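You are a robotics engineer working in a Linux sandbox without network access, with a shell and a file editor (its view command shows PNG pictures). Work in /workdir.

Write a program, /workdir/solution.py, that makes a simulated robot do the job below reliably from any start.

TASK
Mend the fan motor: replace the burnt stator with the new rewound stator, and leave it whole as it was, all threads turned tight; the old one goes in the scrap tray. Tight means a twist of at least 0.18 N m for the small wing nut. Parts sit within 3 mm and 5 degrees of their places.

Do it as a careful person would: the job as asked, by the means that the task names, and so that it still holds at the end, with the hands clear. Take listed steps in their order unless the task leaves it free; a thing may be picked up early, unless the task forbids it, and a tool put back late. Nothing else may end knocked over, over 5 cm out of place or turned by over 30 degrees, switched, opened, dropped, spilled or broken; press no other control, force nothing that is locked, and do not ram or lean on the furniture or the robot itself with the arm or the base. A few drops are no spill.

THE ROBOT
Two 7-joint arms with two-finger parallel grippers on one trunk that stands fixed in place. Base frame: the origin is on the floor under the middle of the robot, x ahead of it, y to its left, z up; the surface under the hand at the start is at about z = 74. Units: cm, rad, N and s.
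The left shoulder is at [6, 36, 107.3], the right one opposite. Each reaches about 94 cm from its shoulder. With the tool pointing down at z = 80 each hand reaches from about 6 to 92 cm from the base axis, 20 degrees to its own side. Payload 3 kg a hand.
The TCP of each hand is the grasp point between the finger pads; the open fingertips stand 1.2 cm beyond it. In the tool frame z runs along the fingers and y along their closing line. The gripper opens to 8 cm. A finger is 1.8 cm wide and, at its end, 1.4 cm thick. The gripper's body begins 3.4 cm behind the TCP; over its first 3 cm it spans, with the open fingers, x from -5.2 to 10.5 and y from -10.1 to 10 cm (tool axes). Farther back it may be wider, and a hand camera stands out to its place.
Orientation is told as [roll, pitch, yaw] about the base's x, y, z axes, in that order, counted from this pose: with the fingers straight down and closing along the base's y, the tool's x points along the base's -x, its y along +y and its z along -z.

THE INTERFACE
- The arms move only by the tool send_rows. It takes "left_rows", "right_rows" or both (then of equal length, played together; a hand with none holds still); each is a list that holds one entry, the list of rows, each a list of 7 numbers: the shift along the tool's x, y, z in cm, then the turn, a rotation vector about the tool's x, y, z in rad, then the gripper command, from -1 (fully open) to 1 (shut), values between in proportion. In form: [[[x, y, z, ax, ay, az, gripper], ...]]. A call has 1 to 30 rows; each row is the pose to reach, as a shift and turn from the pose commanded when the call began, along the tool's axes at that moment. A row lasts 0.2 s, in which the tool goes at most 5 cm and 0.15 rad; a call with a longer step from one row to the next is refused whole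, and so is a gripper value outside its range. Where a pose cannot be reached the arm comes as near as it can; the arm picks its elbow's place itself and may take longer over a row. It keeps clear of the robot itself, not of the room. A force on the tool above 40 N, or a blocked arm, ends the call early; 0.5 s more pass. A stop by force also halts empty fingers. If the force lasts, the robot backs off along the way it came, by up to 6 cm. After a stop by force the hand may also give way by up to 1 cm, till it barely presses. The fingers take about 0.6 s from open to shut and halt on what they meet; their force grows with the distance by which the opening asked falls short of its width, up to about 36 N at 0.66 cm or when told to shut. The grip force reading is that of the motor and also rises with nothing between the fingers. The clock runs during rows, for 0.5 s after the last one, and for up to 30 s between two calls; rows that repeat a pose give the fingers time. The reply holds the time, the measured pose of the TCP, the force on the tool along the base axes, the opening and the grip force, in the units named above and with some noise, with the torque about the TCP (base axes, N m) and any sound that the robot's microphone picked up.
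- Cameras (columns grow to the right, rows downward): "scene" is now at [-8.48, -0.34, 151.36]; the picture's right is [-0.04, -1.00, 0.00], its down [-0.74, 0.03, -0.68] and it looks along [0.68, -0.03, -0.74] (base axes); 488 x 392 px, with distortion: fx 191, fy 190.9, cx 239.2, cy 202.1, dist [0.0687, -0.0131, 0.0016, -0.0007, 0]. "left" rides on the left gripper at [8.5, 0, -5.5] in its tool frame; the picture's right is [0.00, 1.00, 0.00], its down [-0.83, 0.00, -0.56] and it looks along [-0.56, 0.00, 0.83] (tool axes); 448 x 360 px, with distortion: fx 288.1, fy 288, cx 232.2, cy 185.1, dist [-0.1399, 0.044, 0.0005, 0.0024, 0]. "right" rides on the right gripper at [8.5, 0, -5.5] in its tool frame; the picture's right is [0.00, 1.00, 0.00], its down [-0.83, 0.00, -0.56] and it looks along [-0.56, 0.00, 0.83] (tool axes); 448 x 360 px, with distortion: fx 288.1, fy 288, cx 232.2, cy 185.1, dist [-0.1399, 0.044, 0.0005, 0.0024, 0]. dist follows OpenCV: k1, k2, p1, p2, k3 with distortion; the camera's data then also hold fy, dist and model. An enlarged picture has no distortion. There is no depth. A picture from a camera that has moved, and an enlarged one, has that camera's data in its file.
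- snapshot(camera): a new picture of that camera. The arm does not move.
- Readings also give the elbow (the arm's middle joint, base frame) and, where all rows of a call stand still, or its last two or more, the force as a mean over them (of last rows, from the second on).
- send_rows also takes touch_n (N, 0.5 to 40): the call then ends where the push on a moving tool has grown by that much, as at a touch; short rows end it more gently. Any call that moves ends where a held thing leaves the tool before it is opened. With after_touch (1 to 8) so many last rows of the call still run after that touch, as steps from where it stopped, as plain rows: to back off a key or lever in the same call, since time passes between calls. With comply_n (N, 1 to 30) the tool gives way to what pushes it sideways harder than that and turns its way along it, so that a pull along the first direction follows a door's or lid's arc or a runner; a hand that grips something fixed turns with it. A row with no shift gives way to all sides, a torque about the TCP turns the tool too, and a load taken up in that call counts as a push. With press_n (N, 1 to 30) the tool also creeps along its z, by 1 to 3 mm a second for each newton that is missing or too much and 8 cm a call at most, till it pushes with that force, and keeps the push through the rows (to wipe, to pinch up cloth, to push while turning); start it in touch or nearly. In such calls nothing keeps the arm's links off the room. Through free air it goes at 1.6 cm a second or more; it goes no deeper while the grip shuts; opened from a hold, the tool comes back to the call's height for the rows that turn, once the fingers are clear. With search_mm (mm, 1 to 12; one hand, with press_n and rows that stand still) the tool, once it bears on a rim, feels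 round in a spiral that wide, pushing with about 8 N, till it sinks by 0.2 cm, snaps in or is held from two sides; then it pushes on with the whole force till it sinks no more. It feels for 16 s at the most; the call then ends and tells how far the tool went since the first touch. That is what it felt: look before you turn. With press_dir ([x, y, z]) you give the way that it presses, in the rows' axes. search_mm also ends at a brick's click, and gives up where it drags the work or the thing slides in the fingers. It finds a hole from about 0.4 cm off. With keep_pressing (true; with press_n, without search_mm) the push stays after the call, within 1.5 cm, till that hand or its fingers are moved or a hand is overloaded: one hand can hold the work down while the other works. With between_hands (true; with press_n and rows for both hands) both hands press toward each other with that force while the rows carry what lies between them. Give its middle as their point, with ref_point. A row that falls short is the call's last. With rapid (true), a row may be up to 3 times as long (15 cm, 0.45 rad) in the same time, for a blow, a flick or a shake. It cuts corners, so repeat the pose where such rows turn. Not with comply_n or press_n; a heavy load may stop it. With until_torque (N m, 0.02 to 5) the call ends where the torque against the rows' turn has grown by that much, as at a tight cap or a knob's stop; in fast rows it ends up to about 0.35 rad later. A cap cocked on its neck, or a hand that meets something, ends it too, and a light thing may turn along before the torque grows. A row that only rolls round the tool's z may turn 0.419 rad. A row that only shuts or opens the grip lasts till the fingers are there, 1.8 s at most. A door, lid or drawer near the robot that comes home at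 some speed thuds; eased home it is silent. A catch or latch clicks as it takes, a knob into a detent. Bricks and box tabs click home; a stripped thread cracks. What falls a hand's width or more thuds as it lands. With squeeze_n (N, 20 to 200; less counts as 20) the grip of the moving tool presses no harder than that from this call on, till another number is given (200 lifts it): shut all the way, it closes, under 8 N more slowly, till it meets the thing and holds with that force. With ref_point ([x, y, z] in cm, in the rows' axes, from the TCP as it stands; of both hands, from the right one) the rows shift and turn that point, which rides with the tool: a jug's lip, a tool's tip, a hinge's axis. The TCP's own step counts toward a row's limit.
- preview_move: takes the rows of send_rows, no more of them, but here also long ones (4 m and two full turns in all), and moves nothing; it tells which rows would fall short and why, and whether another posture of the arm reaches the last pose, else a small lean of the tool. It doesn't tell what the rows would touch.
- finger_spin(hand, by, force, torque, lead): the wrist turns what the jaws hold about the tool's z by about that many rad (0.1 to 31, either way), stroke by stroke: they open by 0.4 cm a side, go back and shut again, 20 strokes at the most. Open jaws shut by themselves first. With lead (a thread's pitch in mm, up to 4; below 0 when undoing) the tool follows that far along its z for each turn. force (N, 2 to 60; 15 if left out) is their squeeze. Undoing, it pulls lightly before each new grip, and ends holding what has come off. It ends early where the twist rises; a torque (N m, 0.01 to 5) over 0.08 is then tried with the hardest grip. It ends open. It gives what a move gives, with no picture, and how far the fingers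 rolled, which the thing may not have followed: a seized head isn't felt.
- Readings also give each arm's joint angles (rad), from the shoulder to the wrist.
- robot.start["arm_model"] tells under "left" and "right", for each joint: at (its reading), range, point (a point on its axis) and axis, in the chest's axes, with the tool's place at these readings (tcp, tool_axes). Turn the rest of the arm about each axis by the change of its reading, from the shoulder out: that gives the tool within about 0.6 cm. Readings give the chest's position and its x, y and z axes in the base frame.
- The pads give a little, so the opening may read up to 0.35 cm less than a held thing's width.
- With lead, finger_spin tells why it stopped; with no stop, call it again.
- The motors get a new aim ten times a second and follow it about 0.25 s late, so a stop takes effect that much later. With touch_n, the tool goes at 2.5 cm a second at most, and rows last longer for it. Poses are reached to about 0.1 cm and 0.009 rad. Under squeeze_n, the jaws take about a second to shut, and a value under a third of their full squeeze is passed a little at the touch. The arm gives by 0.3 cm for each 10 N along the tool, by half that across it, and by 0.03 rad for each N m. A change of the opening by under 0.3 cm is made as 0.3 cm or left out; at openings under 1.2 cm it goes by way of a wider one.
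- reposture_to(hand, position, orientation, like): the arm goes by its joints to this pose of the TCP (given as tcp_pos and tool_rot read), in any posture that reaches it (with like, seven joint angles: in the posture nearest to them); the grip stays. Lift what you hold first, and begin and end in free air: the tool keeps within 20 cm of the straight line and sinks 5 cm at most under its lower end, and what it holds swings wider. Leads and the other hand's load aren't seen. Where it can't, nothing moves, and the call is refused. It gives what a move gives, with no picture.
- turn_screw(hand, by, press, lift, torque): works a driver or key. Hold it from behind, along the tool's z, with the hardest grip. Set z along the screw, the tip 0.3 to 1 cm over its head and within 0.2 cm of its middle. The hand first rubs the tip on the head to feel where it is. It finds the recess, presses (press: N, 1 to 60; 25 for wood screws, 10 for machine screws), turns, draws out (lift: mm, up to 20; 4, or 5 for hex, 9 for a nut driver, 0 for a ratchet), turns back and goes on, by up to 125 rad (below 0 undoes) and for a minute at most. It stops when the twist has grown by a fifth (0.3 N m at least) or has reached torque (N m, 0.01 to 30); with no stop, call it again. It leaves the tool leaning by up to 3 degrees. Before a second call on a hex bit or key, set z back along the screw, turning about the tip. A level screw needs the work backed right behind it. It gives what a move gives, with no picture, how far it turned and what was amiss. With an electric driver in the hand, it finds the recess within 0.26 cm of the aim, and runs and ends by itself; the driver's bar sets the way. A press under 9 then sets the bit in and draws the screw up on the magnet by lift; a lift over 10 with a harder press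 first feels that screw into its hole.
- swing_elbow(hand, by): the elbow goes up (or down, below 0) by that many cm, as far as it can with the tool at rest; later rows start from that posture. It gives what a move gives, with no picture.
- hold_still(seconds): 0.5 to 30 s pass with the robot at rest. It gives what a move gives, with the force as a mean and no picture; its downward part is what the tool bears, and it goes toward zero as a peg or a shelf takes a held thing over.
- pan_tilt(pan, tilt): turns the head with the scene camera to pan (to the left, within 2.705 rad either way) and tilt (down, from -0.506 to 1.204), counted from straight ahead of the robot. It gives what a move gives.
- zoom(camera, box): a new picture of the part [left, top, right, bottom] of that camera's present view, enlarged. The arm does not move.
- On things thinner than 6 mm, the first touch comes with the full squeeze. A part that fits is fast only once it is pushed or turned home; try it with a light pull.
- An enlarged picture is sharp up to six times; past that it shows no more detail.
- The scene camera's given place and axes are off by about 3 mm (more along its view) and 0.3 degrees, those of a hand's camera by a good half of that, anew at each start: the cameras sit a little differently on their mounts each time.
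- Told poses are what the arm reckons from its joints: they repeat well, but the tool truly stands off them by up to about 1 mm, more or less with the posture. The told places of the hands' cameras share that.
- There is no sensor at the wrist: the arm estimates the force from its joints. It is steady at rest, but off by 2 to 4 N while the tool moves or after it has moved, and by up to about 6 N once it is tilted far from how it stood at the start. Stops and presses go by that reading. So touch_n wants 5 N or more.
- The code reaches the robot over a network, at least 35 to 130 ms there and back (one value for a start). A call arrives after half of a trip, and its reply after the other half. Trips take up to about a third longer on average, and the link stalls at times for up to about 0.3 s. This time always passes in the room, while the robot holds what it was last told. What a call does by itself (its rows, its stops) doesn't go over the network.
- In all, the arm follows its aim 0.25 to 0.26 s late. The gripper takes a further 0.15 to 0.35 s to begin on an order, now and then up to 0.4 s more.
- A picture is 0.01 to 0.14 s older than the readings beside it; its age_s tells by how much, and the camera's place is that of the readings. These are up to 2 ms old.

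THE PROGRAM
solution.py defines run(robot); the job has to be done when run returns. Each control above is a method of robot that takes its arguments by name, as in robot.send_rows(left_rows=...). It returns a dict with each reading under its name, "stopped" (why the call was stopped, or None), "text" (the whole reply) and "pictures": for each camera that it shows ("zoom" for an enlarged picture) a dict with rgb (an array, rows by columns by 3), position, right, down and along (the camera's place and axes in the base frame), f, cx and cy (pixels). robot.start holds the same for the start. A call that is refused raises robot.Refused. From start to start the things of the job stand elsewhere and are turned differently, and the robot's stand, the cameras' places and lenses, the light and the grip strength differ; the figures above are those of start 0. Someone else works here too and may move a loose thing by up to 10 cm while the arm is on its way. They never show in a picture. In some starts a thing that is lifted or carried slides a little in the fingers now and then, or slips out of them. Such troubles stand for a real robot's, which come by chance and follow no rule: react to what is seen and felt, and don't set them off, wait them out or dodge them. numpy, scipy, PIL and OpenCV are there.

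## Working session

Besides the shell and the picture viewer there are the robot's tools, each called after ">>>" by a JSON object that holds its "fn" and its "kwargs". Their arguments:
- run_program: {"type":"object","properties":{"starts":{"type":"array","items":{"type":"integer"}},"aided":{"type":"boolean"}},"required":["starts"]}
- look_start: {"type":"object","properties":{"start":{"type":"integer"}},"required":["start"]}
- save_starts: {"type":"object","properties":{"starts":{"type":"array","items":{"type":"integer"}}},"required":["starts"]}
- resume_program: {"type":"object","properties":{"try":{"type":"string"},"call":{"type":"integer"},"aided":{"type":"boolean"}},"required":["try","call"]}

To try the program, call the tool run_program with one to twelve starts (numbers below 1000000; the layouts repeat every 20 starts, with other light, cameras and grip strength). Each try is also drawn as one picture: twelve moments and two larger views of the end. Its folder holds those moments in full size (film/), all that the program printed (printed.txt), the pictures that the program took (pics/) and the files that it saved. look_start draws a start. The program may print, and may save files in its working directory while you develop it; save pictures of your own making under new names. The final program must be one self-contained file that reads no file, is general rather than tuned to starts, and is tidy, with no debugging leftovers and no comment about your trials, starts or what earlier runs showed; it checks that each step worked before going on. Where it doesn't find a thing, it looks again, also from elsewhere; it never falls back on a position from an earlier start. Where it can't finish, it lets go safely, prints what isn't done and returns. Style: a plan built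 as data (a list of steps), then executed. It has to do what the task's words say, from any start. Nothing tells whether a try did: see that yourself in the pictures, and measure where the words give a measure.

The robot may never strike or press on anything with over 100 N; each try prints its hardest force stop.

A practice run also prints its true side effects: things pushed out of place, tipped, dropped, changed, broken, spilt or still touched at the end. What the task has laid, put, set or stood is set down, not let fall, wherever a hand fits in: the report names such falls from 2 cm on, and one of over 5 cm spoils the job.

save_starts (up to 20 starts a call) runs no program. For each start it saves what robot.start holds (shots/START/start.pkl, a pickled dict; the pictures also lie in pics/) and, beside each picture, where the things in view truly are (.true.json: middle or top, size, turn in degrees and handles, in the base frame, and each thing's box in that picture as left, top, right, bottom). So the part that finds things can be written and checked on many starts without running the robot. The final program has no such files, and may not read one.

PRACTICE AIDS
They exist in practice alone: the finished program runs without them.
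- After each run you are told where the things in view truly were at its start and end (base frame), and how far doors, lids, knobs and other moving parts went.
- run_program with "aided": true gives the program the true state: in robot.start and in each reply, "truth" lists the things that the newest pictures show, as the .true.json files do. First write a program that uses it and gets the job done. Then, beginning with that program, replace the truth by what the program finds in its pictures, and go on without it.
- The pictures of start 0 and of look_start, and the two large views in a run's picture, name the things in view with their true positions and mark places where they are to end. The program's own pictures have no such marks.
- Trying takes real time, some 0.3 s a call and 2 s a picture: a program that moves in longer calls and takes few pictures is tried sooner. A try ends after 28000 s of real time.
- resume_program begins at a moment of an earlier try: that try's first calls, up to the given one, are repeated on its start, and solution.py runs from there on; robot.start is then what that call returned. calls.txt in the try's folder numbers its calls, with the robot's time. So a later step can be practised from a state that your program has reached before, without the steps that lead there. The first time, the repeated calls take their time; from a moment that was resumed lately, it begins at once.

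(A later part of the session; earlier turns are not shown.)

View /tmp/lk.png

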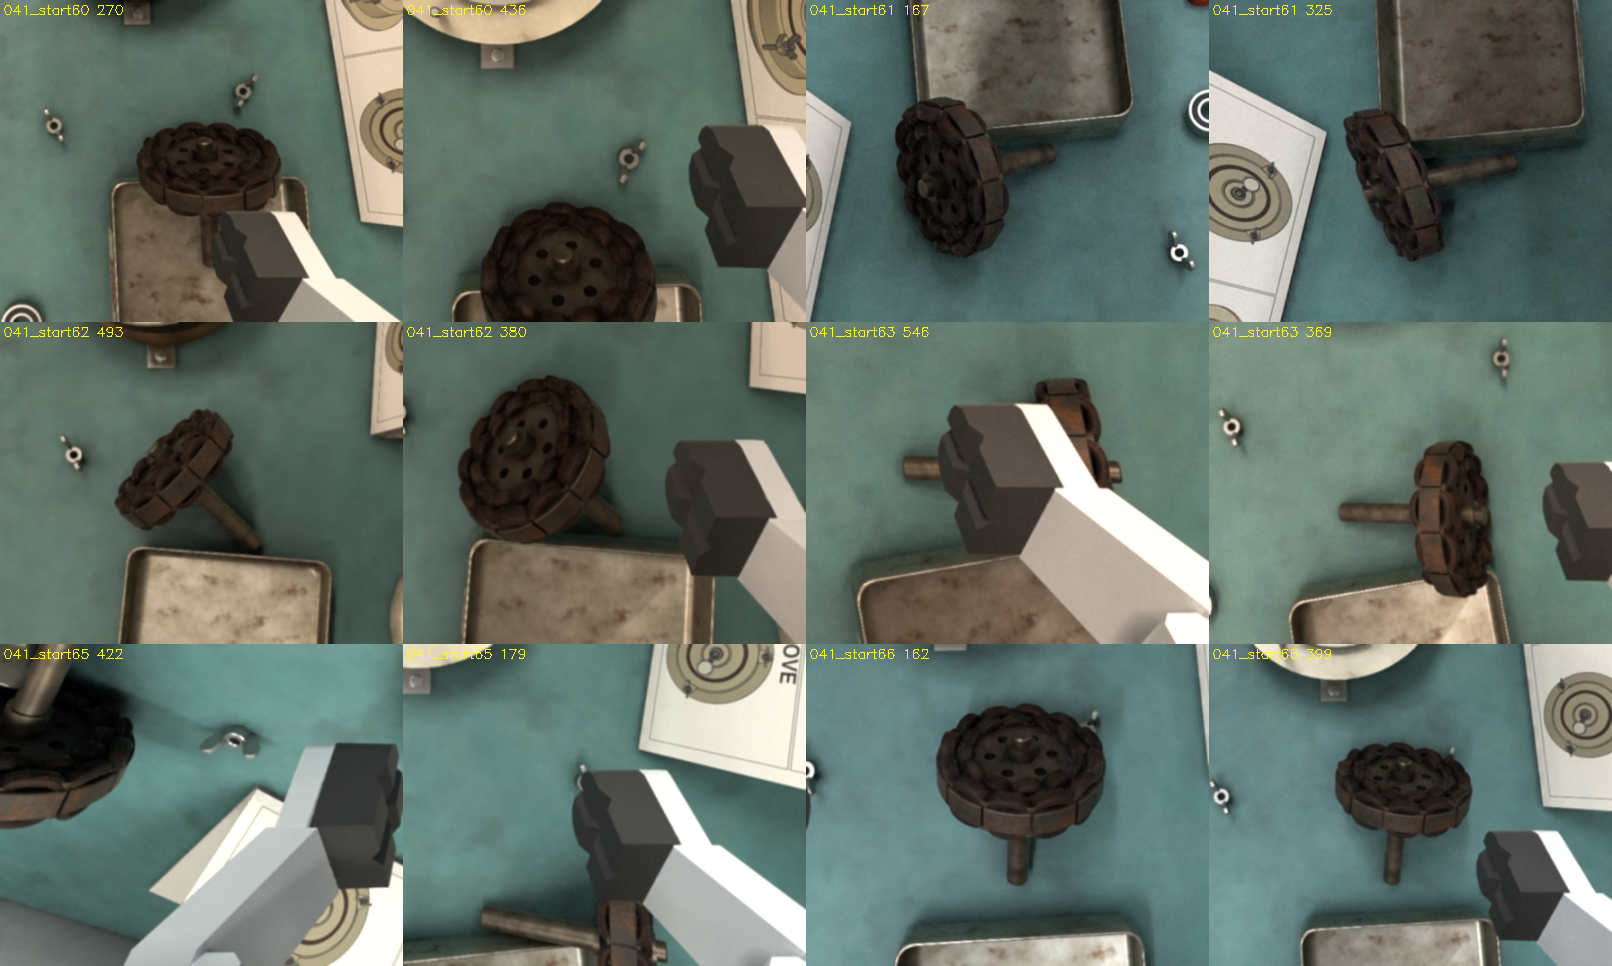

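```bash
cd /workdir && wc -l src/*.py && cat dev/build.sh && cat src/a_core.py
```

```text
   283 src/a_core.py
   101 src/b_shapes.py
   446 src/c_vision.py
   982 src/d_job.py
   162 src/x_check.py
   151 src/x_truth.py
  2125 total
#!/bin/sh
# build.sh final | check ['python line' ...]
cd /workdir
{ cat src/a_core.py; echo; echo; cat src/b_shapes.py; echo; echo; cat src/c_vision.py; echo; echo; cat src/d_job.py; } > solution.py
if [ "$1" = check ]; then cat src/x_check.py >> solution.py; shift; for l in "$@"; do echo "$l" >> solution.py; done; fi
python -m py_compile solution.py; python -m pyflakes solution.py 2>/dev/null | head
"""Mend the fan motor: strip it, swap the burnt stator for the rewound one, and build it up again.

Lengths are in cm and angles in rad. Poses are in the robot's base frame unless said otherwise.
"""
from collections import deque
from contextlib import suppress
from dataclasses import dataclass
from itertools import product

import cv2
import numpy as np
from scipy.spatial.transform import Rotation

DEG = np.pi / 180
FINGERS_DOWN = np.diag([-1.0, 1.0, -1.0])


class Trouble(Exception):
    """A step did not work out and may be tried again."""


# ---------------------------------------------------------------- geometry

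def vec(*values):
    return np.array(values, float)


def up(height):
    return vec(0, 0, height)


def level(point):
    return point * vec(1, 1, 0)


def toward(angle):
    return vec(np.cos(angle), np.sin(angle), 0 * angle)


def wrap(angle, middle=0.0, period=2 * np.pi):
    """The angle, shifted by whole periods to lie nearest to middle."""
    return (angle - middle + period / 2) % period + middle - period / 2


def spin(rotvec):
    return Rotation.from_rotvec(rotvec).as_matrix()


def rotvec(matrix):
    return Rotation.from_matrix(matrix).as_rotvec()


def norm(vector):
    return np.linalg.norm(vector, axis=-1)


def first(option):
    return option[0]


class Pose:
    def __init__(self, p=(0, 0, 0), R=np.eye(3)):
        self.p, self.R = vec(*p), R

    def __matmul__(self, other):
        if isinstance(other, Pose):
            return Pose(self @ other.p, self.R @ other.R)
        return other @ self.R.T + self.p

    def inv(self):
        return Pose(-self.R.T @ self.p, self.R.T)

    def moved(self, shift):
        return Pose(self.p + shift, self.R)

    def turned(self, angle, pivot=None):
        """Turned about the vertical through the pivot."""
        pivot = self.p if pivot is None else pivot
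        return Pose(pivot + spin(up(angle)) @ (self.p - pivot), spin(up(angle)) @ self.R)

    def blend(self, other, share):
        return Pose(self.p + share * (other.p - self.p), spin(share * rotvec(other.R @ self.R.T)) @ self.R)

    def gap(self, other):
        return norm(other.p - self.p), norm(rotvec(other.R @ self.R.T))

    @property
    def yaw(self):
        return np.arctan2(-self.R[0, 1], self.R[1, 1])

    @property
    def tilt(self):
        return np.arccos(np.clip(self.R[2, 2], -1, 1))


def upright(p, yaw=0.0):
    return Pose(p, spin(up(yaw)))


def hand_pose(p, yaw=0.0, lean=0.0):
    """A tool pose with a level closing line. A lean above 0 brings the camera over the fingertips."""
    return Pose(p, spin(up(yaw)) @ FINGERS_DOWN @ spin((0, lean, 0)))


def box_points(low, high, spacing=0.5):
    """Points on the faces of a box."""
    axes = [np.linspace(a, b, int(abs(b - a) / spacing) + 2) for a, b in zip(low, high)]
    points = np.stack(np.meshgrid(*axes), -1).reshape(-1, 3)
    return points[(np.isclose(points, low) | np.isclose(points, high)).any(1)]


# ---------------------------------------------------------------- the arms

HAND_BODY = np.vstack([
    box_points((-1.9, -10.1, -5.0), (1.9, 10.1, -3.4)),
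    box_points((-2.4, -10.3, -7.5), (2.4, 10.3, -5.0)),
    box_points((-3.2, -10.4, -12.0), (3.2, 10.4, -7.5), 1.0),
    box_points((-5.2, -1.8, -8.2), (-2.0, 1.8, -4.5)),
    box_points((7.2, -1.8, -8.2), (10.5, 1.8, -4.8)),
    box_points((2.0, -1.0, -9.5), (7.2, 1.0, -6.5)),
    box_points((-4.4, -4.4, -24.0), (4.4, 4.4, -10.7), 1.0)])
HOME_JOINTS = [0.0, -0.6, -0.1, 2.7, -0.1, 1.0, -0.1]
GIVE = 0.045
TIP = 1.2


def hand_points(opening):
    """The hand's surface in the tool frame."""
    finger = np.vstack([box_points((-0.9, 0, -0.6), (0.9, 1.4, TIP), 0.46), box_points((-1.0, 0.3, -3.4), (1.0, 2.4, -1.2))])
    finger += (0, opening / 2, 0)
    return np.vstack([HAND_BODY, finger, finger * (1, -1, 1)])


def tip_depth(pose):
    """How far the lowest corner of a fingertip lies under the TCP."""
    return 0.9 * abs(pose.R[2, 0]) + TIP * abs(pose.R[2, 2])


class Link:
    """The robot, with its newest readings."""

    def __init__(self, robot):
        self.robot, self.readings = robot, robot.start

    def call(self, name, **arguments):
        try:
            reply = getattr(self.robot, name)(**arguments)
        except self.robot.Refused as refusal:
            raise Trouble(f'{name} was refused: {refusal}')
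        if 'left_tcp_pos' in reply:
            self.readings = reply
        return reply


class Arm:
    def __init__(self, link, side):
        self.link, self.side = link, side
        self.sign = 1 if side == 'left' else -1
        self.shoulder = vec(6, 36 * self.sign, 107.3)
        self.home = hand_pose((40, 40 * self.sign, 104))
        self.opening = 8.0
        self.load, self.hold, self.load_width = None, None, 0.0

    def read(self, name):
        return self.link.readings[f'{self.side}_{name}']

    @property
    def pose(self):
        return Pose(self.read('tcp_pos'), Rotation.from_euler('xyz', self.read('tool_rot')).as_matrix() @ FINGERS_DOWN)

    @property
    def width(self):
        return self.read('grip_width')

    @property
    def force(self):
        return vec(*self.read('wrist_force'))

    @property
    def twist(self):
        return self.read('ft_torque')[2]

    @property
    def joints(self):
        return vec(*self.read('joint angles'))

    def yaw_of(self, pose):
        """The pose's yaw, counted the way round that the wrist can go."""
        return wrap(pose.yaw, -50 * DEG * self.sign)

    def route(self, start, goal, spacing=1.0, turn=5 * DEG):
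        """Poses on the straight line from start to goal. The wrist keeps to its range, and is upright amid a long turn."""
        yaw, swing = self.yaw_of(start), self.yaw_of(goal) - self.yaw_of(start)
        old, new = (rotvec(pose.turned(-pose.yaw).R @ FINGERS_DOWN) for pose in (start, goal))
        haste = max(abs(swing) / (120 * DEG), 1)
        bent = abs(swing) + norm(new - old) + (haste - 1) * (norm(old) + norm(new))
        shares = np.linspace(0, 1, int(max(norm(goal.p - start.p) / spacing, bent / turn)) + 2)
        leans = [spin(old * max(1 - haste * s, 0) + new * max(1 - haste * (1 - s), 0)) for s in shares]
        return [Pose(start.p + s * (goal.p - start.p), lean @ FINGERS_DOWN).turned(yaw + s * swing) for s, lean in zip(shares, leans)]

    def rows(self, poses):
        here, rows, turn = self.pose.inv(), [], np.zeros(3)
        for step in (here @ pose for pose in poses):
            short = rotvec(step.R)
            long = short * (1 - 2 * np.pi / max(norm(short), 1e-9))
            turn = short if norm(short - turn) <= norm(long - turn) else long
            rows.append([float(x) for x in (*step.p, *turn, 1 - self.opening / 4)])
        return {f'{self.side}_rows': [rows]}

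    def reaches(self, goals):
        """Whether the arm can go through these poses, one after the other."""
        poses = [self.pose]
        for goal in goals:
            poses += self.route(poses[-1], goal, 40, 70 * DEG)[1:]
        return 'every row is in reach' in self.link.call('preview_move', **self.rows(poses[1:31]))['text']

    def send(self, poses, **options):
        """One call of send_rows. Tells whether it ended at the touch or twist that was asked for."""
        stop = self.link.call('send_rows', **self.rows(poses), **options)['stopped']
        if self.load and abs(self.width - self.load_width) > 0.45:
            self.load_width = self.width
            raise Trouble(f'the {self.load.name} slipped in the fingers')
        if stop and not ('as was asked' in stop or 'search_mm' in options):
            raise Trouble(f'the {self.side} arm stopped: {stop[:100]}')
        return bool(stop)

    def follow(self, poses, step=4.0, turn=0.13, slack=1.2, **options):
        """Goes through the poses, in rows no longer than step. Tells whether a touch ended it."""
        rows, last = [], self.pose
        for pose in poses:
            far, bent = last.gap(pose)
            count = int(max(far / step, bent / turn)) + 1
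            rows += [last.blend(pose, (k + 1) / count) for k in range(count)]
            last = pose
        while rows:
            count = next((k for k, row in enumerate(rows) if k == 30 or self.pose.gap(row)[1] > 2.5), len(rows))
            batch, rows = rows[:count], rows[count:]
            if self.send(batch, **options):
                return True
            far, bent = self.pose.gap(batch[-1])
            if far > slack or bent > slack * 3.5 * DEG:
                raise Trouble(f'the {self.side} arm fell short by {far:.1f} cm and {bent / DEG:.0f} degrees')
        return False

    def go(self, pose, step=4.0, **options):
        return self.follow([pose], step, **options)

    def shift(self, by, step=2.0, **options):
        return self.go(self.pose.moved(by), step, **options)

    def settle(self, pose, within=0.04):
        """Works off what friction in the joints has left of a move."""
        for _ in range(4):
            far, bent = self.pose.gap(pose)
            if far < within and bent < 0.3 * DEG:
                return
            if self.go(pose, 1.0, touch_n=10):
                raise Trouble(f'the {self.side} hand met something')

    def ease(self):
        """Gives way till the hand no longer pushes or pulls."""
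        if abs(self.force[2]) > 5:
            self.shift(up(self.force[2] * GIVE), 0.4, slack=2.5)

    def unwind(self):
        """At home, brings the elbow back up if the joints have wandered into another posture."""
        if abs(self.joints - HOME_JOINTS).max() > 0.8 and not self.load:
            with suppress(Trouble):
                self.link.call('reposture_to', hand=self.side, position=self.read('tcp_pos'), orientation=[0, 0, 0], like=HOME_JOINTS)

    def take(self, thing):
        self.load, self.hold, self.load_width = thing, thing.pose.inv() @ self.pose, self.width

    def set_fingers(self, opening):
        self.opening = opening
        self.send([self.pose])

    def press(self, newtons, rows=6, **options):
        """Pushes straight down with that force."""
        down = [float(x) for x in self.pose.R.T @ up(-1)]
        self.send([self.pose] * rows, press_n=newtons, press_dir=down, **options)
```

```bash
cd /workdir && cat src/b_shapes.py
```

```text
# ---------------------------------------------------------------- the things

STUD_ANGLES = (0.0, 120 * DEG, 240 * DEG)
STUD_RADIUS = 8.0
STUD_TOP = 9.8
SHAFT_TOP = 11.7
CAN = 3.05
NUT_SEAT, NUT_FREE, PITCH, THREAD = 8.5, 9.1, 0.1, 6.0
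LEAN = 45 * DEG


class Spread:
    """How far a thing may be from where it is expected: sideways, in height, in tilt and in yaw."""

    def __init__(self, aside, height, tilt, yaw):
        self.aside, self.height, self.tilt, self.yaw = aside, height, tilt * DEG, yaw * DEG


ROUGH, RESTING, FLAT = Spread(2.5, 2.0, 4, 15), Spread(1.0, 0.3, 3, 12), Spread(3.0, 0.1, 0.3, 90)
HELD, SLID, SWUNG, SLIDING = Spread(0.6, 0.7, 8, 8), Spread(1.0, 2.4, 8, 8), Spread(1.2, 1.2, 35, 25), Spread(0.4, 2.0, 3, 0)
CREPT, SHIFTED, SPUN = Spread(2.0, 0.2, 1, 15), Spread(2.0, 0.2, 1, 0), Spread(1.1, 0.7, 1, 90)
SHAFT = Spread(0.8, 0.4, 0.5, 0)


@dataclass
class Shape:
    """The room a kind of thing takes, how it is held, and where it goes in the motor."""
    columns: list             # upright cylinders: x, y, radius, top
    grip: tuple = None        # the TCP's place on it
    grip_width: float = 0.0
    opening: float = 0.0      # of the fingers as they come down
    grip_yaws: tuple = None   # None where any will do
    lean: float = 0.0         # of the hand
    seat: float = 0.0         # its height in the motor
    entry: float = 0.0        # the height at which it comes free
    rests: tuple = (0,)       # tilts in degrees at which it may lie
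    waist: tuple = None       # where it is taken when the usual grip will not do

    @property
    def radius(self):
        return max(np.hypot(x, y) + radius for x, y, radius, _ in self.columns)


def studs(radius, top):
    return [(*(STUD_RADIUS * toward(angle))[:2], radius, top) for angle in STUD_ANGLES]


SHAPES = {
    'housing': Shape([(0, 0, 9.0, 5.2), (0, 0, 6.9, 6.6), (0, 9.6, 1.6, 1.2), (0, -9.6, 1.6, 1.2), *studs(0.3, STUD_TOP)]),
    'stator': Shape([(0, 0, 5.2, 3.5), (0, 0, 0.75, SHAFT_TOP)], (0, 0, 10.2), 1.5, 4.0, seat=3.0, entry=6.8, rests=(0, 18)),
    'bearing': Shape([(0, 0, 1.75, 1.1)], (0, 0, 1.58), 3.4, 5.2, lean=LEAN, seat=7.2, entry=14.7,
                     rests=(0, 90), waist=(0, 0, 0.55)),
    'ring': Shape([(0, 0, 1.5, 0.7)], (0, 0, 1.58), 2.9, 4.8, lean=LEAN, seat=8.3, entry=14.7,
                  rests=(0, 90), waist=(0, 0, 0.35)),
    'cover': Shape([(0, 0, 7.2, 3.2), (0, 0, 2.3, 5.0), *studs(1.0, 3.3)], (0, 0, 4.95), 4.55, 6.5, lean=LEAN, seat=5.2, entry=11.2),
    'capacitor': Shape([(0, 0, 1.2, 1.6), (CAN, 0, 1.45, 5.2)], (CAN, 0, 3.4), 2.7, 4.6, (0.0,), seat=10.2, entry=14.7,
                       rests=(0, 90, -90, 180), waist=(CAN, 0, 3.8)),
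    'nut': Shape([(0, 0, 1.7, 1.8)], (0, 0, 2.0), 3.3, 4.6, (90 * DEG, -90 * DEG), seat=NUT_SEAT, entry=STUD_TOP,
                 rests=(0, 92, 118, 180), waist=(0, 0, 1.2)),
    'tray': Shape([(0, 0, 8, 0.4), *[(x, y, 2.0, 3.0) for x in np.arange(-6, 7, 2) for y in np.arange(-6.5, 7, 1.85) if max(abs(x), abs(y)) > 5.9]]),
    'leaflet': Shape([(x + 1.5, y, 1.5, min(2 * x + 1.5, 26.5)) for x in np.arange(0, 18, 1.5) for y in range(-20, 21, 2)]),
    'block': Shape([(0, 0, 7.8, 2.6)]),
    'lump': Shape([(0, 0, 3.5, 2.6)]),
}


class Thing:
    def __init__(self, name, kind, pose, mounted=False):
        self.name, self.kind, self.shape = name, kind, SHAPES[kind]
        self.pose, self.spread, self.mounted = pose, ROUGH, mounted

    def underside(self):
        """Points all over the thing's footprint, in its own frame."""
        turn = np.array([toward(a) for a in np.arange(0, 2 * np.pi, 0.15)])
        return np.vstack([(x, y, 0) + r * turn for x, y, radius, _ in self.shape.columns for r in np.arange(radius, 0, -0.6)])


class Terrain:
    """The heights of everything on the bench, each thing grown sideways by its margin."""
    CELL, LOW, CELLS = 0.2, vec(-10, -100), (650, 1000)

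    def __init__(self, margins, table):
        self.height = np.full(self.CELLS, table, np.float32)
        columns = [(thing.pose @ vec(x, y, top), radius + margin) for thing, margin in margins.items() for x, y, radius, top in thing.shape.columns]
        for top, radius in sorted(columns, key=lambda column: column[0][2]):
            row, column = np.round((top[:2] - self.LOW) / self.CELL).astype(int)
            cv2.circle(self.height, (int(column), int(row)), round(radius / self.CELL), float(max(top[2], table)), -1)

    def under(self, points):
        cells = np.clip(np.round((points[..., :2] - self.LOW) / self.CELL).astype(int), 0, np.array(self.CELLS) - 1)
        return self.height[cells[..., 0], cells[..., 1]]

    def overlap(self, points):
        """How far the points would have to rise to be above it all."""
        return float((self.under(points) - points[..., 2]).max())

    def clearance(self, pose, hand):
        """How far the hand is above it all. The ends of its fingers may touch what a thing lies on."""
        return -self.overlap(pose @ hand + np.maximum(hand[:, 2:] - 0.3, 0) * up(1))
```

```bash
cd /workdir && cat src/c_vision.py
```

```text
# ---------------------------------------------------------------- outlines

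def circle(radius, height, side=0, at=(0, 0), count=48):
    """Samples of an edge: point, direction, and the brighter side (1 the left or inner, -1 the other, 0 either)."""
    turns = np.arange(count) * 2 * np.pi / count
    return np.array([(*(vec(*at, height) + radius * toward(a)), *toward(a + np.pi / 2), side) for a in turns])


def lines(corners, spacing, side=0):
    samples = []
    for a, b in zip(np.array(corners, float), np.array(corners[1:], float)):
        count = max(round(norm(b - a) / spacing), 1)
        samples += [(*(a + (b - a) * (k + 0.5) / count), *((b - a) / norm(b - a)), side) for k in range(count)]
    return np.array(samples)


def turned(edges, angle):
    turn = spin(up(angle)).T
    return np.hstack([edges[:, :3] @ turn, edges[:, 3:6] @ turn, edges[:, 6:]])


class Outline:
    """What a thing shows: fixed edges, the flanks of rods, and solids that hide what lies behind them.

    Rods and solids are upright cylinders (x, y, radius, bottom, top). Detail is in pixels per cm.
    The outline repeats after a turn by the period; a fit counts from the least score on.
    A long thing has two ends, which are outlines of their own.
    """

    def __init__(self, detail, least, edges, solids=(), rods=(), period=0.0, ends=()):
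        self.detail, self.least, self.edges, self.rods, self.period, self.ends = detail, least, np.vstack(edges), rods, period, ends
        self.solids = np.array([*solids, *rods], float).reshape(-1, 5)
        self.middle = self.edges[:, :3].mean(0)
        self.extent = norm(self.edges[:, :3] - self.middle).max()
        self.small = self.extent < 4.5
        rims = [circle(radius, z, at=(x, y), count=16) for x, y, radius, low, high in self.solids for z in (*np.arange(low, high, 1.0), high)]
        self.points = np.vstack([np.zeros((1, 7)), self.edges, *rims])[:, :3]
        x, y, radius, bottom, top = self.solids.T
        self.bulk = np.average([x, y, (bottom + top) / 2], 1, radius ** 2 * (top - bottom)) if len(x) else self.middle

    def seen_from(self, eye):
        edges = [self.edges]
        for x, y, radius, bottom, top in self.rods:
            sight = level(eye - vec(x, y, 0))
            for way in (-1, 1) if norm(sight) > 1.5 * radius else ():
                foot = vec(x, y, 0) + radius * toward(np.arctan2(sight[1], sight[0]) + way * np.arccos(radius / norm(sight)))
                edges.append(lines([foot + up(bottom), foot + up(top)], (top - bottom) / 14))
        return np.vstack(edges)


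def hidden(points, eye, solids):
    """Which of the points lie behind one of the solids."""
    ray, start = (eye - points)[:, None], points[:, None, :2] - solids[:, :2]
    rise = np.where(abs(ray[..., 2]) < 1e-6, 1e-6, ray[..., 2])
    ends = np.clip([(solids[:, k] + skin - points[:, 2:]) / rise for k, skin in ((3, 0.03), (4, -0.03))], 0, 1)
    low, high = ends.min(0), ends.max(0)
    nearest = np.clip(-(start * ray[..., :2]).sum(-1) / ((ray[..., :2] ** 2).sum(-1) + 1e-9), low, high)
    return ((high > low) & (norm(start + nearest[..., None] * ray[..., :2]) < solids[:, 2] - 0.025)).any(1)


def screened(points, eye, screens, margin=0.0):
    """Which of the points lie behind one of the screens (a pose and its solids), grown by the margin."""
    behind = np.zeros(len(points), bool)
    for pose, solids in screens:
        behind[~behind] = hidden(pose.inv() @ points[~behind], pose.inv() @ eye, solids + vec(0, 0, 1, -1, 1) * margin)
    return behind


def finger_solids(width):
    parts = [(-0.3, 0.72, 0.72, -1, 1.1), (0.3, 0.72, 0.72, -1, 1.1), (0, 1.3, 1.1, -2.2, -0.6), (0, 2.0, 1.3, -5, -2)]
    return np.array([(x, way * (y + width / 2), *rest) for x, y, *rest in parts for way in (-1, 1)])


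WING = [(0.7, 0.19), (1.01, 0.29), (1.66, 0.94), (1.675, 1.46), (1.525, 1.71), (1.05, 1.725), (0.54, 0.86)]
LUG = [(7.05, 1.16), (8.4, 0.9), (8.9, 0.39)]
PAD = [(0.9, 4.91, 0.7), (0.9, 4.91, -0.55), (0.9, 4.79, -0.55), (0.9, 3.88, -1.49)]
STUDS = [(*(STUD_RADIUS * toward(angle))[:2], 0.29, 5.4, STUD_TOP - 0.15) for angle in STUD_ANGLES]
RIM = [(7.99 * x - 0.9 * dx, 8.46 * y - 0.9 * dy, 2.6) for x, y, dx, dy in
       ((1, -1, 0, -1), (1, 1, 0, 1), (1, 1, 1, 0), (-1, 1, -1, 0), (-1, 1, 0, 1), (-1, -1, 0, -1), (-1, -1, -1, 0), (1, -1, 1, 0))]
SHAFT_END = [circle(0.481, 11.68, -1, count=32), circle(0.747, 11.55, count=32)]
HOLES = [circle(0.35, 2.85, -1, 1.927 * toward(angle * DEG)[:2], 14) for angle in range(30, 360, 60)]
EAR = np.vstack([lines([(x, y, 3.2) for x, y in LUG + [(x, -y) for x, y in LUG[::-1]]], 0.25), circle(0.375, 3.2, 0, (STUD_RADIUS, 0), 12)])

OUTLINES = {
    'housing': Outline(7, 0.45, [circle(8.98, 5.2, count=64), circle(5.36, 5.8, -1, count=64), *[circle(0.19, 9.74, 0, stud[:2], 8) for stud in STUDS]],
                       [(0, 0, 8.9, 1, 5.15)], STUDS, 120 * DEG),
    'stator': Outline(8, 0.55, SHAFT_END + HOLES, [(0, 0, 5.1, 1.5, 2.8), (0, 0, 0.9, 2.8, 4.2)], [(0, 0, 0.746, 4.3, 11.53)], 60 * DEG,
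                      (Outline(8, 0, SHAFT_END), Outline(8, 0, HOLES, period=60 * DEG))),
    'shaft': Outline(20, 0.4, [circle(0.481, 11.68, -1), circle(0.747, 11.55)]),
    'bearing': Outline(18, 0.42, [circle(1.507, 0.79, -1), circle(1.066, 0.83, 1), circle(0.818, 0.67, count=24), circle(1.752, 0.92)], [(0, 0, 1.7, 0, 0.65)]),
    'ring': Outline(18, 0.5, [circle(1.494, 0.68, count=64), circle(0.777, 0.7)], [(0, 0, 1.48, 0, 0.65)]),
    'cover': Outline(8, 0.42, [circle(4.605, 3.04, 1, count=64), circle(5.19, 3.035, -1, count=64), circle(7.1, 2.53), circle(0.835, 4.93, -1, count=24),
                         *[turned(EAR, angle) for angle in STUD_ANGLES]],
                     [(0, 0, 7.0, 0, 2.4), (0, 0, 2.25, 2.4, 4.85), *[(*stud[:2], 0.85, 2.7, 3.1) for stud in STUDS]], period=120 * DEG),
    'capacitor': Outline(14, 0.46, [*[circle(1.21, z, count=32) for z in (0.04, 1.59)], *[circle(0.79, z, count=20) for z in (0.04, 1.59)],
                                    circle(1.355, 1.48, 1, (CAN, 0)), circle(1.31, 5.14, 0, (CAN, 0)), circle(1.36, 0.03, 0, (CAN, 0), 32)],
                         [(1.45, 0, 0.55, 0.1, 1.45)], [(0, 0, 1.21, 0.05, 1.58), (CAN, 0, 1.352, 0.05, 5.1)], 360 * DEG),
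    'nut': Outline(22, 0.38, [circle(0.648, 0.755, count=32), circle(0.685, 0.015, count=24), *[circle(0.341, z, count=20) for z in (0.015, 0.755)],
                        *[lines([(way * x, y, z) for x, z in WING], 0.12) for way in (-1, 1) for y in (-0.143, 0.143)]],
                   [(0, 0, 0.66, 0.05, 0.72), *[(way * x, 0, 0.14, np.interp(x, (0.7, 1, 1.6), (0.25, 0.35, 1.0)), min(1.7 * x - 0.2, 1.67))
                                                for way in (-1, 1) for x in np.arange(0.7, 1.6, 0.11)]], period=180 * DEG),
    'stud': Outline(30, 0.38, [circle(0.199, 1.29, count=24), circle(0.397, 0, -1, count=24)], rods=[(0, 0, 0.299, 0.05, 1.15)]),
    'tray': Outline(4, 0.65, [lines(RIM + RIM[:1], 0.5)], period=180 * DEG),
    'leaflet': Outline(2, 0.6, [lines([(0, -21, 0), (0, 21, 0), (13.5, 21, 26.5), (13.5, -21, 26.5), (0, -21, 0)], 0.8, -1)], period=360 * DEG),
    'fingers': Outline(20, 0.6, [lines([(x, way * y, z) for x, y, z in PAD], 0.06, way) for way in (-1, 1)]),
}


# ---------------------------------------------------------------- pictures

def camera_pose(picture):
    return Pose(picture['position'], np.array([picture['right'], picture['down'], picture['along']]).T)


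class View:
    """A picture without distortion, with its camera and with the solids that may stand in the way."""

    def __init__(self, picture, screens=()):
        self.pose = camera_pose(picture)
        self.f, self.centre = picture['f'], vec(picture['cx'], picture['cy'])
        self.rgb = cv2.GaussianBlur(picture['rgb'].astype(np.float32), (0, 0), 0.8)
        self.size, self.screens = vec(*self.rgb.shape[1::-1]), screens

    def project(self, points):
        local = self.pose.inv() @ points
        return self.centre + self.f * local[..., :2] / np.maximum(local[..., 2:], 0.1)

    def ground(self, pixels, height):
        """The points at that height which these pixels show."""
        rays = np.insert((pixels - self.centre) / self.f, 2, 1.0, axis=-1) @ self.pose.R.T
        return self.pose.p + rays * (height - self.pose.p[2]) / np.minimum(rays[..., 2:], -0.01)

    def shows(self, point):
        return (abs(self.project(point) - self.size / 2) < self.size / 2).all()

    def scale(self, point):
        return self.f / (self.pose.inv() @ point)[2]

    def edges(self, outline, pose):
        """The outline's visible samples: their points, pixels, normals in the picture, and brighter sides."""
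        edges = outline.seen_from(pose.inv() @ self.pose.p)
        points = pose @ edges[:, :3]
        pixels = self.project(points)
        along = self.project(points + 0.01 * edges[:, 3:6] @ pose.R.T) - pixels
        seen = (pixels > 3).all(1) & (pixels < self.size - 4).all(1)
        seen[seen] = ~screened(points[seen], self.pose.p, [(pose, outline.solids), *self.screens])
        normals = along[:, ::-1] * (1, -1) / (norm(along)[:, None] + 1e-9)
        return points[seen], pixels[seen], normals[seen], edges[seen, 6]

    def share_seen(self, outline, pose):
        """How much of the side that the thing turns to the camera is in the picture and not behind something."""
        eye = pose.inv() @ self.pose.p
        return len(self.edges(outline, pose)[0]) / (~hidden(outline.seen_from(eye)[:, :3], eye, outline.solids)).sum()

    def edge_offsets(self, pixels, normals, sides, reach):
        """How far along each normal the likeliest edge lies, and how clear it is."""
        steps = np.arange(-2 * np.ceil(reach) - 2, 2 * np.ceil(reach) + 3) / 2
        profile = 0
        for aside in (-1.5, 0, 1.5):
            track = (pixels + aside * normals[:, ::-1] * (-1, 1))[:, None] + steps[:, None] * normals[:, None]
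            profile = profile + cv2.remap(self.rgb, track.astype(np.float32), None, cv2.INTER_LINEAR, borderMode=cv2.BORDER_REPLICATE)
        slope = (profile[:, 2:] - profile[:, :-2]) / (profile.mean((1, 2), keepdims=True) + 45)
        slope = np.sqrt((slope ** 2).mean(2)) * (slope.mean(2) * sides[:, None] >= 0)
        before, middle, after, steps = slope[:, :-2], slope[:, 1:-1], slope[:, 2:], steps[2:-2]
        clear = (middle >= np.maximum(before, after)) * middle / (middle + 0.03)
        peak = np.arange(len(pixels)), np.argmax(clear * np.exp(-0.5 * (steps / reach) ** 2), 1)
        rest = (after - before)[peak] / np.maximum((2 * middle - before - after)[peak], 1e-6)
        return steps[peak[1]] + np.clip(rest, -1, 1) / 4, clear[peak]


class Matcher:
    """Rates poses of an outline by how well its edges run along those of a scaled-down view."""

    def __init__(self, view, outline, point, reach, coarse=1.0):
        self.view, self.outline = view, outline
        self.zoom = min(outline.detail / coarse / view.scale(point), 1.0)
        self.step = 2.5 / (self.zoom * view.scale(point) * outline.extent)
        self.reach = int(reach * view.scale(point) * self.zoom) + 2
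        small = np.log(cv2.resize(view.rgb, None, fx=self.zoom, fy=self.zoom, interpolation=cv2.INTER_AREA) + 12)
        dx, dy = (cv2.Sobel(small, -1, *order) / 8 for order in ((1, 0), (0, 1)))
        power = (dx ** 2 + dy ** 2).mean(2) + 0.02 ** 2
        field = [dx.mean(2) / np.sqrt(power), dy.mean(2) / np.sqrt(power), (dx ** 2 - dy ** 2).mean(2) / power, 2 * (dx * dy).mean(2) / power]
        self.field = np.pad(np.stack(field, -1), [(self.reach + 1,) * 2] * 2 + [(0, 0)])

    def samples(self, pose):
        """The outline's visible samples: their points, normals in the picture, cells of the field, and weights on it."""
        points, pixels, normals, sides = self.view.edges(self.outline, pose)
        (x, y), half = normals.T, 1 - abs(sides) / 2
        weights = np.stack([sides * x / 2, sides * y / 2, half * (x * x - y * y), half * 2 * x * y], 1).astype(np.float32)
        return points, normals, np.round((pixels + 0.5) * self.zoom - 0.5).astype(int).T + self.reach + 1, weights

    def weakest(self, pose):
        """The score of the edges that run the way which fits worst. A chance line in the picture earns little of it."""
        _, normals, (u, v), weights = self.samples(pose)
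        shares = (normals @ toward(np.pi / 12 * np.arange(12))[:2]) ** 2
        return ((weights * self.field[v, u]).sum(1) @ shares / (shares.sum(0) + 7.5)).min()

    def slide(self, pose, reach=None):
        """The best score within reach (in pixels) of the pose, and the pose shifted level to where it is found."""
        reach = self.reach if reach is None else min(reach, self.reach)
        points, _, (u, v), weights = self.samples(pose)
        if len(points) < 20:
            return 0.0, pose
        windows = np.lib.stride_tricks.sliding_window_view(self.field, (2 * reach + 1,) * 2, (0, 1))
        scores = np.tensordot(weights, windows[v - reach, u - reach], 2) / (len(points) + 15)
        shift = vec(*np.unravel_index(scores.argmax(), scores.shape)[::-1]) - reach
        middle = points.mean(0)
        return float(scores.max()), pose.moved(self.view.ground(self.view.project(middle) + shift / self.zoom, middle[2]) - middle)


COARSE = 1.6


def nudged(pose, change, pivot):
    turn = spin(change[3:])
    return Pose(pivot + change[:3] + turn @ (pose.p - pivot), turn @ pose.R)


def steps_over(limit, step):
    return np.arange(-(limit // step), limit // step + 1) * step


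def variants(matcher, pose, height=0.0, tilt=0.0, yaw=0.0):
    """Poses that show in the same part of the view, and differ from this one by up to that much."""
    outline, eye, step = matcher.outline, matcher.view.pose.p, matcher.step
    pivot, slender = pose @ outline.middle, max(np.ptp(outline.edges[:, 2]) / outline.extent, 1)
    tilts = steps_over(tilt, 2 * step / slender)
    return [nudged(pose, vec(*(eye - pivot) * share, *(vec(x, y, 0) + turn * pose.R[:, 2])), pivot)
            for share in steps_over(height / abs(eye - pivot)[2], 0.8 * step)
            for turn in steps_over(min(yaw, outline.period / 2), step) for x in tilts for y in tilts]


def leaders(fits, outline, count):
    """The best of the scored poses, without those that lie close to a better one."""
    poses = []
    for _, pose in sorted(fits, key=first, reverse=True):
        if len(poses) < count and all(norm(pose @ outline.points - other @ outline.points).mean() > 4 / outline.detail for other in poses):
            poses.append(pose)
    return poses


def rough_fit(matcher, pose, spread, step):
    """Betters a pose that was found with coarser steps, in tilt, in yaw and in height."""
    for limits in ((0, spread.tilt, 0), (0, 0, min(spread.yaw, step + spread.tilt / 2)), (spread.height / 2, 0, 0)):
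        _, pose = max((matcher.slide(variant, 6) for variant in variants(matcher, pose, *limits)), key=first)
    return pose


def fine_fit(view, outline, pose, guess, spread):
    """Draws the outline onto the nearest edges of the view, held to the guess as far as the spread says."""
    doubt = vec(spread.aside, spread.aside, spread.height, spread.tilt, spread.tilt, max(spread.yaw, 0.01)) / 2
    for share in (2.5, 1.8, 1.2, 0.8, 0.6, 0.6):
        pivot = pose @ outline.middle
        points, pixels, normals, sides = view.edges(outline, pose)
        if len(points) < 20:
            break
        reach = max(share * view.scale(pivot) / outline.detail, 1.5)
        offsets, clear = view.edge_offsets(pixels, normals, sides, reach)
        pull = np.insert(normals, 2, -(normals * (pixels - view.centre)).sum(1) / view.f, axis=1) @ view.pose.R.T
        pull *= view.f / (view.pose.inv() @ points)[:, 2:]
        slopes = np.hstack([pull, np.cross(points - pivot, pull)])
        weight = clear * 25 / len(points) / max(0.012 * view.scale(pivot), 0.4) ** 2
        away, change = vec(*(pivot - guess @ outline.middle), *rotvec(pose.R @ guess.R.T)), np.zeros(6)
        for _ in range(5):
            trust = weight / (1 + ((offsets - slopes @ change) * 3 / reach) ** 2)
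            change = np.linalg.solve(slopes.T * trust @ slopes + np.diag(doubt ** -2), slopes.T * trust @ offsets - away / doubt ** 2)
        pose = nudged(pose, change, pivot)
    return pose


def swung(view, pose, fixed, loose):
    """The pose, swung about one end of the thing till the other end lies where it is best seen."""
    pivot, old = pose @ fixed.middle, pose.R @ (loose.middle - fixed.middle)
    matcher = Matcher(view, loose, pivot + old, 0.6 * norm(old))
    _, found = max((matcher.slide(variant) for variant in variants(matcher, pose, 1.5, 0, np.pi)), key=first)
    sight = view.pose.p + np.linspace(0.5, 1.5, 400)[:, None] * (found @ loose.middle - view.pose.p) - pivot
    new = sight[np.argmin(abs(norm(sight) - norm(old)) + 0.05 * norm(sight - old))]
    return Pose(pivot, Rotation.align_vectors([new], [old])[0].as_matrix() @ found.R) @ Pose(-fixed.middle)


def locate(view, outline, guess, spread):
    """The pose near the guess that fits the view best, and its score between 0 and 1."""
    if not 0 < view.scale(guess @ outline.middle) < view.f / 3:
        return 0.0, guess
    coarse, fine = (Matcher(view, outline, guess @ outline.middle, spread.aside, k) for k in (COARSE, 1))
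    fits = [coarse.slide(pose) for pose in variants(coarse, guess, spread.height, 0, spread.yaw)]
    poses = [rough_fit(fine, pose, spread, coarse.step) for pose in leaders(fits, outline, 4)]
    best = max((fine.slide(fine_fit(view, outline, pose, guess, spread), 0) for pose in [guess, *poses]), key=first)
    for ends in (outline.ends, outline.ends[::-1], outline.ends):
        if ends and best[0] < outline.least + 0.17:
            pose = swung(view, best[1], *ends)
            best = max(best, fine.slide(fine_fit(view, outline, pose, pose, Spread(2.5, 2.5, 10, 10)), 0), key=first)
    return best


def scan(view, outline, point, reach, tilts):
    """The best fit of a thing that rests on the point's level, at one of the tilts and in any yaw."""
    matcher, fine, starts, fits = Matcher(view, outline, point, reach, COARSE), Matcher(view, outline, point, 0), [], []
    for tilt in tilts:
        turns = [spin(up(yaw)) @ spin((tilt * DEG, 0, 0)) for yaw in np.arange(0, 2 * np.pi if tilt else outline.period + 1e-3, matcher.step)]
        height = point[2] - (outline.points @ turns[0][2]).min() + turns[0][2] @ outline.bulk
        middle = view.ground(view.project(point), height)
        starts += leaders([matcher.slide(Pose(middle - turn @ outline.bulk, turn)) for turn in turns], outline, 3)
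    near = Spread(0.1 * outline.extent, min(0.1 * outline.extent, 0.5), 14 if outline.extent < 9 else 1, 6)
    for start in starts:
        score, pose = locate(view, outline, start, near)
        if outline.small:
            score = (score + fine.weakest(pose)) / 2
        unlikely = 0.06 * (pose.tilt > 150 * DEG)
        fits.append((score * min(view.share_seen(outline, pose) / 0.8, 1) - unlikely, pose))
    return max(fits, key=first)


def levelled(kind, pose):
    """Takes out a tilt that is too small to be told from such a thing's outline."""
    if kind in ('stator', 'cover') or pose.tilt > 6 * DEG:
        return pose
    middle = OUTLINES[kind].middle
    return upright(pose @ middle, pose.yaw) @ Pose(-middle)


GRID = 0.4
AREA = np.stack(np.meshgrid(np.arange(10, 110, GRID), np.arange(-75, 75, GRID), [0], indexing='ij'), -1)[:, :, 0]


def bare_mat(view, cells):
    """Which cells of a level grid are in the picture, and which of them show the mat's green."""
    pixels = view.project(cells)
    shown = ((pixels > 1) & (pixels < view.size - 2)).all(-1)
    blur = norm(cells[0, 1] - cells[0, 0]) / 3 * view.scale(view.ground(view.size / 2, cells[0, 0, 2]))
    colours = np.log(cv2.remap(cv2.GaussianBlur(view.rgb, (0, 0), blur), pixels.astype(np.float32), None, cv2.INTER_LINEAR) + 12)
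    green = colours[..., 1] - colours[..., 0]
    return shown, shown & (green > 0.55 * np.percentile(green[shown | ~shown.any()], 85))


def at_cells(grid, points):
    """The values of a grid over AREA at these points."""
    cells = np.clip(np.round((points - AREA[0, 0])[..., :2] / GRID).astype(int), 0, np.array(grid.shape) - 1)
    return grid[cells[..., 0], cells[..., 1]]


def stands_out(view, outline, pose, table, room):
    """From 0 to 1, how well the mat shows round the thing, where nothing known hides it, and not through it."""
    middle = view.ground(view.project(pose @ outline.bulk), table)
    steps = np.linspace(-2, 2, 60) * outline.extent * view.scale(pose.p) / view.scale(middle)
    cells = middle + np.stack(np.meshgrid(steps, steps, [0]), -1)[:, :, 0]
    shown, mat = bare_mat(view, cells)
    shown &= at_cells(room, cells) > 0.5
    shown[shown] = ~screened(cells[shown], view.pose.p, view.screens, 0.5)
    mat = mat[shown]
    within, near, far = (screened(cells[shown], view.pose.p, [(pose, outline.solids)], by) for by in (0, 0.25, 0.8))
    return min(2.5 * np.r_[~mat[within], [1] * 5].mean(), np.r_[mat[far & ~near], [1] * 20].mean())


def depth_within(mask):
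    return cv2.distanceTransform(np.pad(mask, 1).astype(np.uint8), cv2.DIST_L2, 5)[1:-1, 1:-1] * GRID


def bench_of(mat):
    """For each cell, how far it lies within the outline of the mat."""
    wide = cv2.morphologyEx(mat.astype(np.uint8), cv2.MORPH_OPEN, np.ones((15, 15)))
    contours = cv2.findContours(wide, cv2.RETR_EXTERNAL, cv2.CHAIN_APPROX_SIMPLE)[0]
    if not contours:
        raise Trouble('the bench is not seen')
    return depth_within(cv2.fillConvexPoly(0 * wide, cv2.convexHull(max(contours, key=cv2.contourArea)), 1))


def blobs(mask, thickness, spacing):
    """Points that cover the parts of the mask which are that thick, the thickest first."""
    depth, points = depth_within(mask), []
    while depth.max() >= thickness / 2:
        points.append(AREA[np.unravel_index(depth.argmax(), depth.shape)])
        depth[norm(AREA - points[-1]) < spacing + depth.max() / 2] = 0
    return points


class Camera:
    def __init__(self, link, name, arm=None):
        self.link, self.name, self.arm = link, name, arm
        self.lens = link.robot.start['pictures'][name]
        pose = camera_pose(self.lens)
        self.mount = self.carrier.inv() @ pose
        self.offset = pose.R.T @ (pose.p - self.carrier.p)

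    @property
    def carrier(self):
        return self.arm.pose if self.arm else Pose()

    def look(self, points, others=()):
        """An enlarged picture that just holds the points."""
        lens = self.lens
        size, focal = vec(*lens['rgb'].shape[1::-1]), vec(lens['f'], lens.get('fy', lens['f']))
        local = (self.carrier @ self.mount).inv() @ points
        rays = np.clip(local[:, :2] / np.maximum(local[:, 2:], 0.5), -0.65 * size / focal, 0.65 * size / focal)
        bent = cv2.projectPoints(np.insert(rays, 2, 1, axis=1), np.zeros(3), np.zeros(3), np.eye(3), vec(*lens.get('dist', [0] * 5)))[0]
        pixels = np.clip(bent[:, 0] * focal + (lens['cx'], lens['cy']), 0, size)
        half = size / 2 * np.clip((np.ptp(pixels, axis=0) / size).max(), 1 / 6, 1)
        middle = np.clip((pixels.min(0) + pixels.max(0)) / 2, half, size - half)
        box = [float(x) for x in (*(middle - half), *(middle + half))]
        screens = [(thing.pose, OUTLINES[thing.kind].solids) for thing in others if thing.kind in OUTLINES]
        if self.arm:
            screens.append((self.arm.pose, finger_solids(self.arm.width)))
        view = View(self.link.call('zoom', camera=self.name, box=box)['pictures']['zoom'], screens)
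        view.pose.p = self.carrier.p + view.pose.R @ self.offset
        return view

    def frame(self, outline, pose, spread, others):
        corners = box_points((-1, -1, -1), (1, 1, 1), 9) * (vec(spread.aside, spread.aside, spread.height) * 0.7 + 0.2)
        return self.look(np.vstack([pose @ outline.edges[::3, :3] + corner for corner in corners]), others)

    def calibrate(self):
        """Learns where the camera truly sits, from the look of its own open fingers."""
        outline, spread = OUTLINES['fingers'], Spread(0.7, 0.7, 0.01, 0)
        view = self.frame(outline, self.arm.pose, spread, ())
        view.screens = ()
        score, pose = locate(view, outline, self.arm.pose, spread)
        if score < outline.least:
            raise Trouble(f'the {self.name} camera does not see its fingers')
        self.offset = view.pose.R.T @ (view.pose.p - pose.p)

    def fit(self, kind, guess, spread, others):
        """The score and the pose of such a thing near the guess."""
        outline = OUTLINES[kind]
        view = self.frame(outline, guess, spread, others)
        if kind == 'stator':
            spread = Spread(spread.aside, spread.height, spread.tilt / DEG, 30)
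        score, pose = locate(view, outline, guess, spread)
        if kind == 'stator':
            pose = pose @ upright(up(0), -(guess.inv() @ pose).yaw)
        return score, levelled(kind, pose)

    def measure(self, kind, guess, spread, others):
        """The pose of such a thing near the guess, or None."""
        score, pose = self.fit(kind, guess, spread, others)
        return pose if score > OUTLINES[kind].least else None

    def spot(self, kind, point, reach, table, room, others):
        """The score and the pose of such a thing that rests near the point."""
        outline = OUTLINES[kind]
        span = outline.extent + reach
        view = self.look(point + box_points((-span, -span, 0), (span, span, outline.points[:, 2].max()), 99), others)
        score, pose = scan(view, outline, point, reach, SHAPES[kind].rests)
        if outline.small:
            score -= np.interp(stands_out(view, outline, pose, table, room), (0.55, 0.8), (0.15, 0))
        return score, levelled(kind, pose)
```

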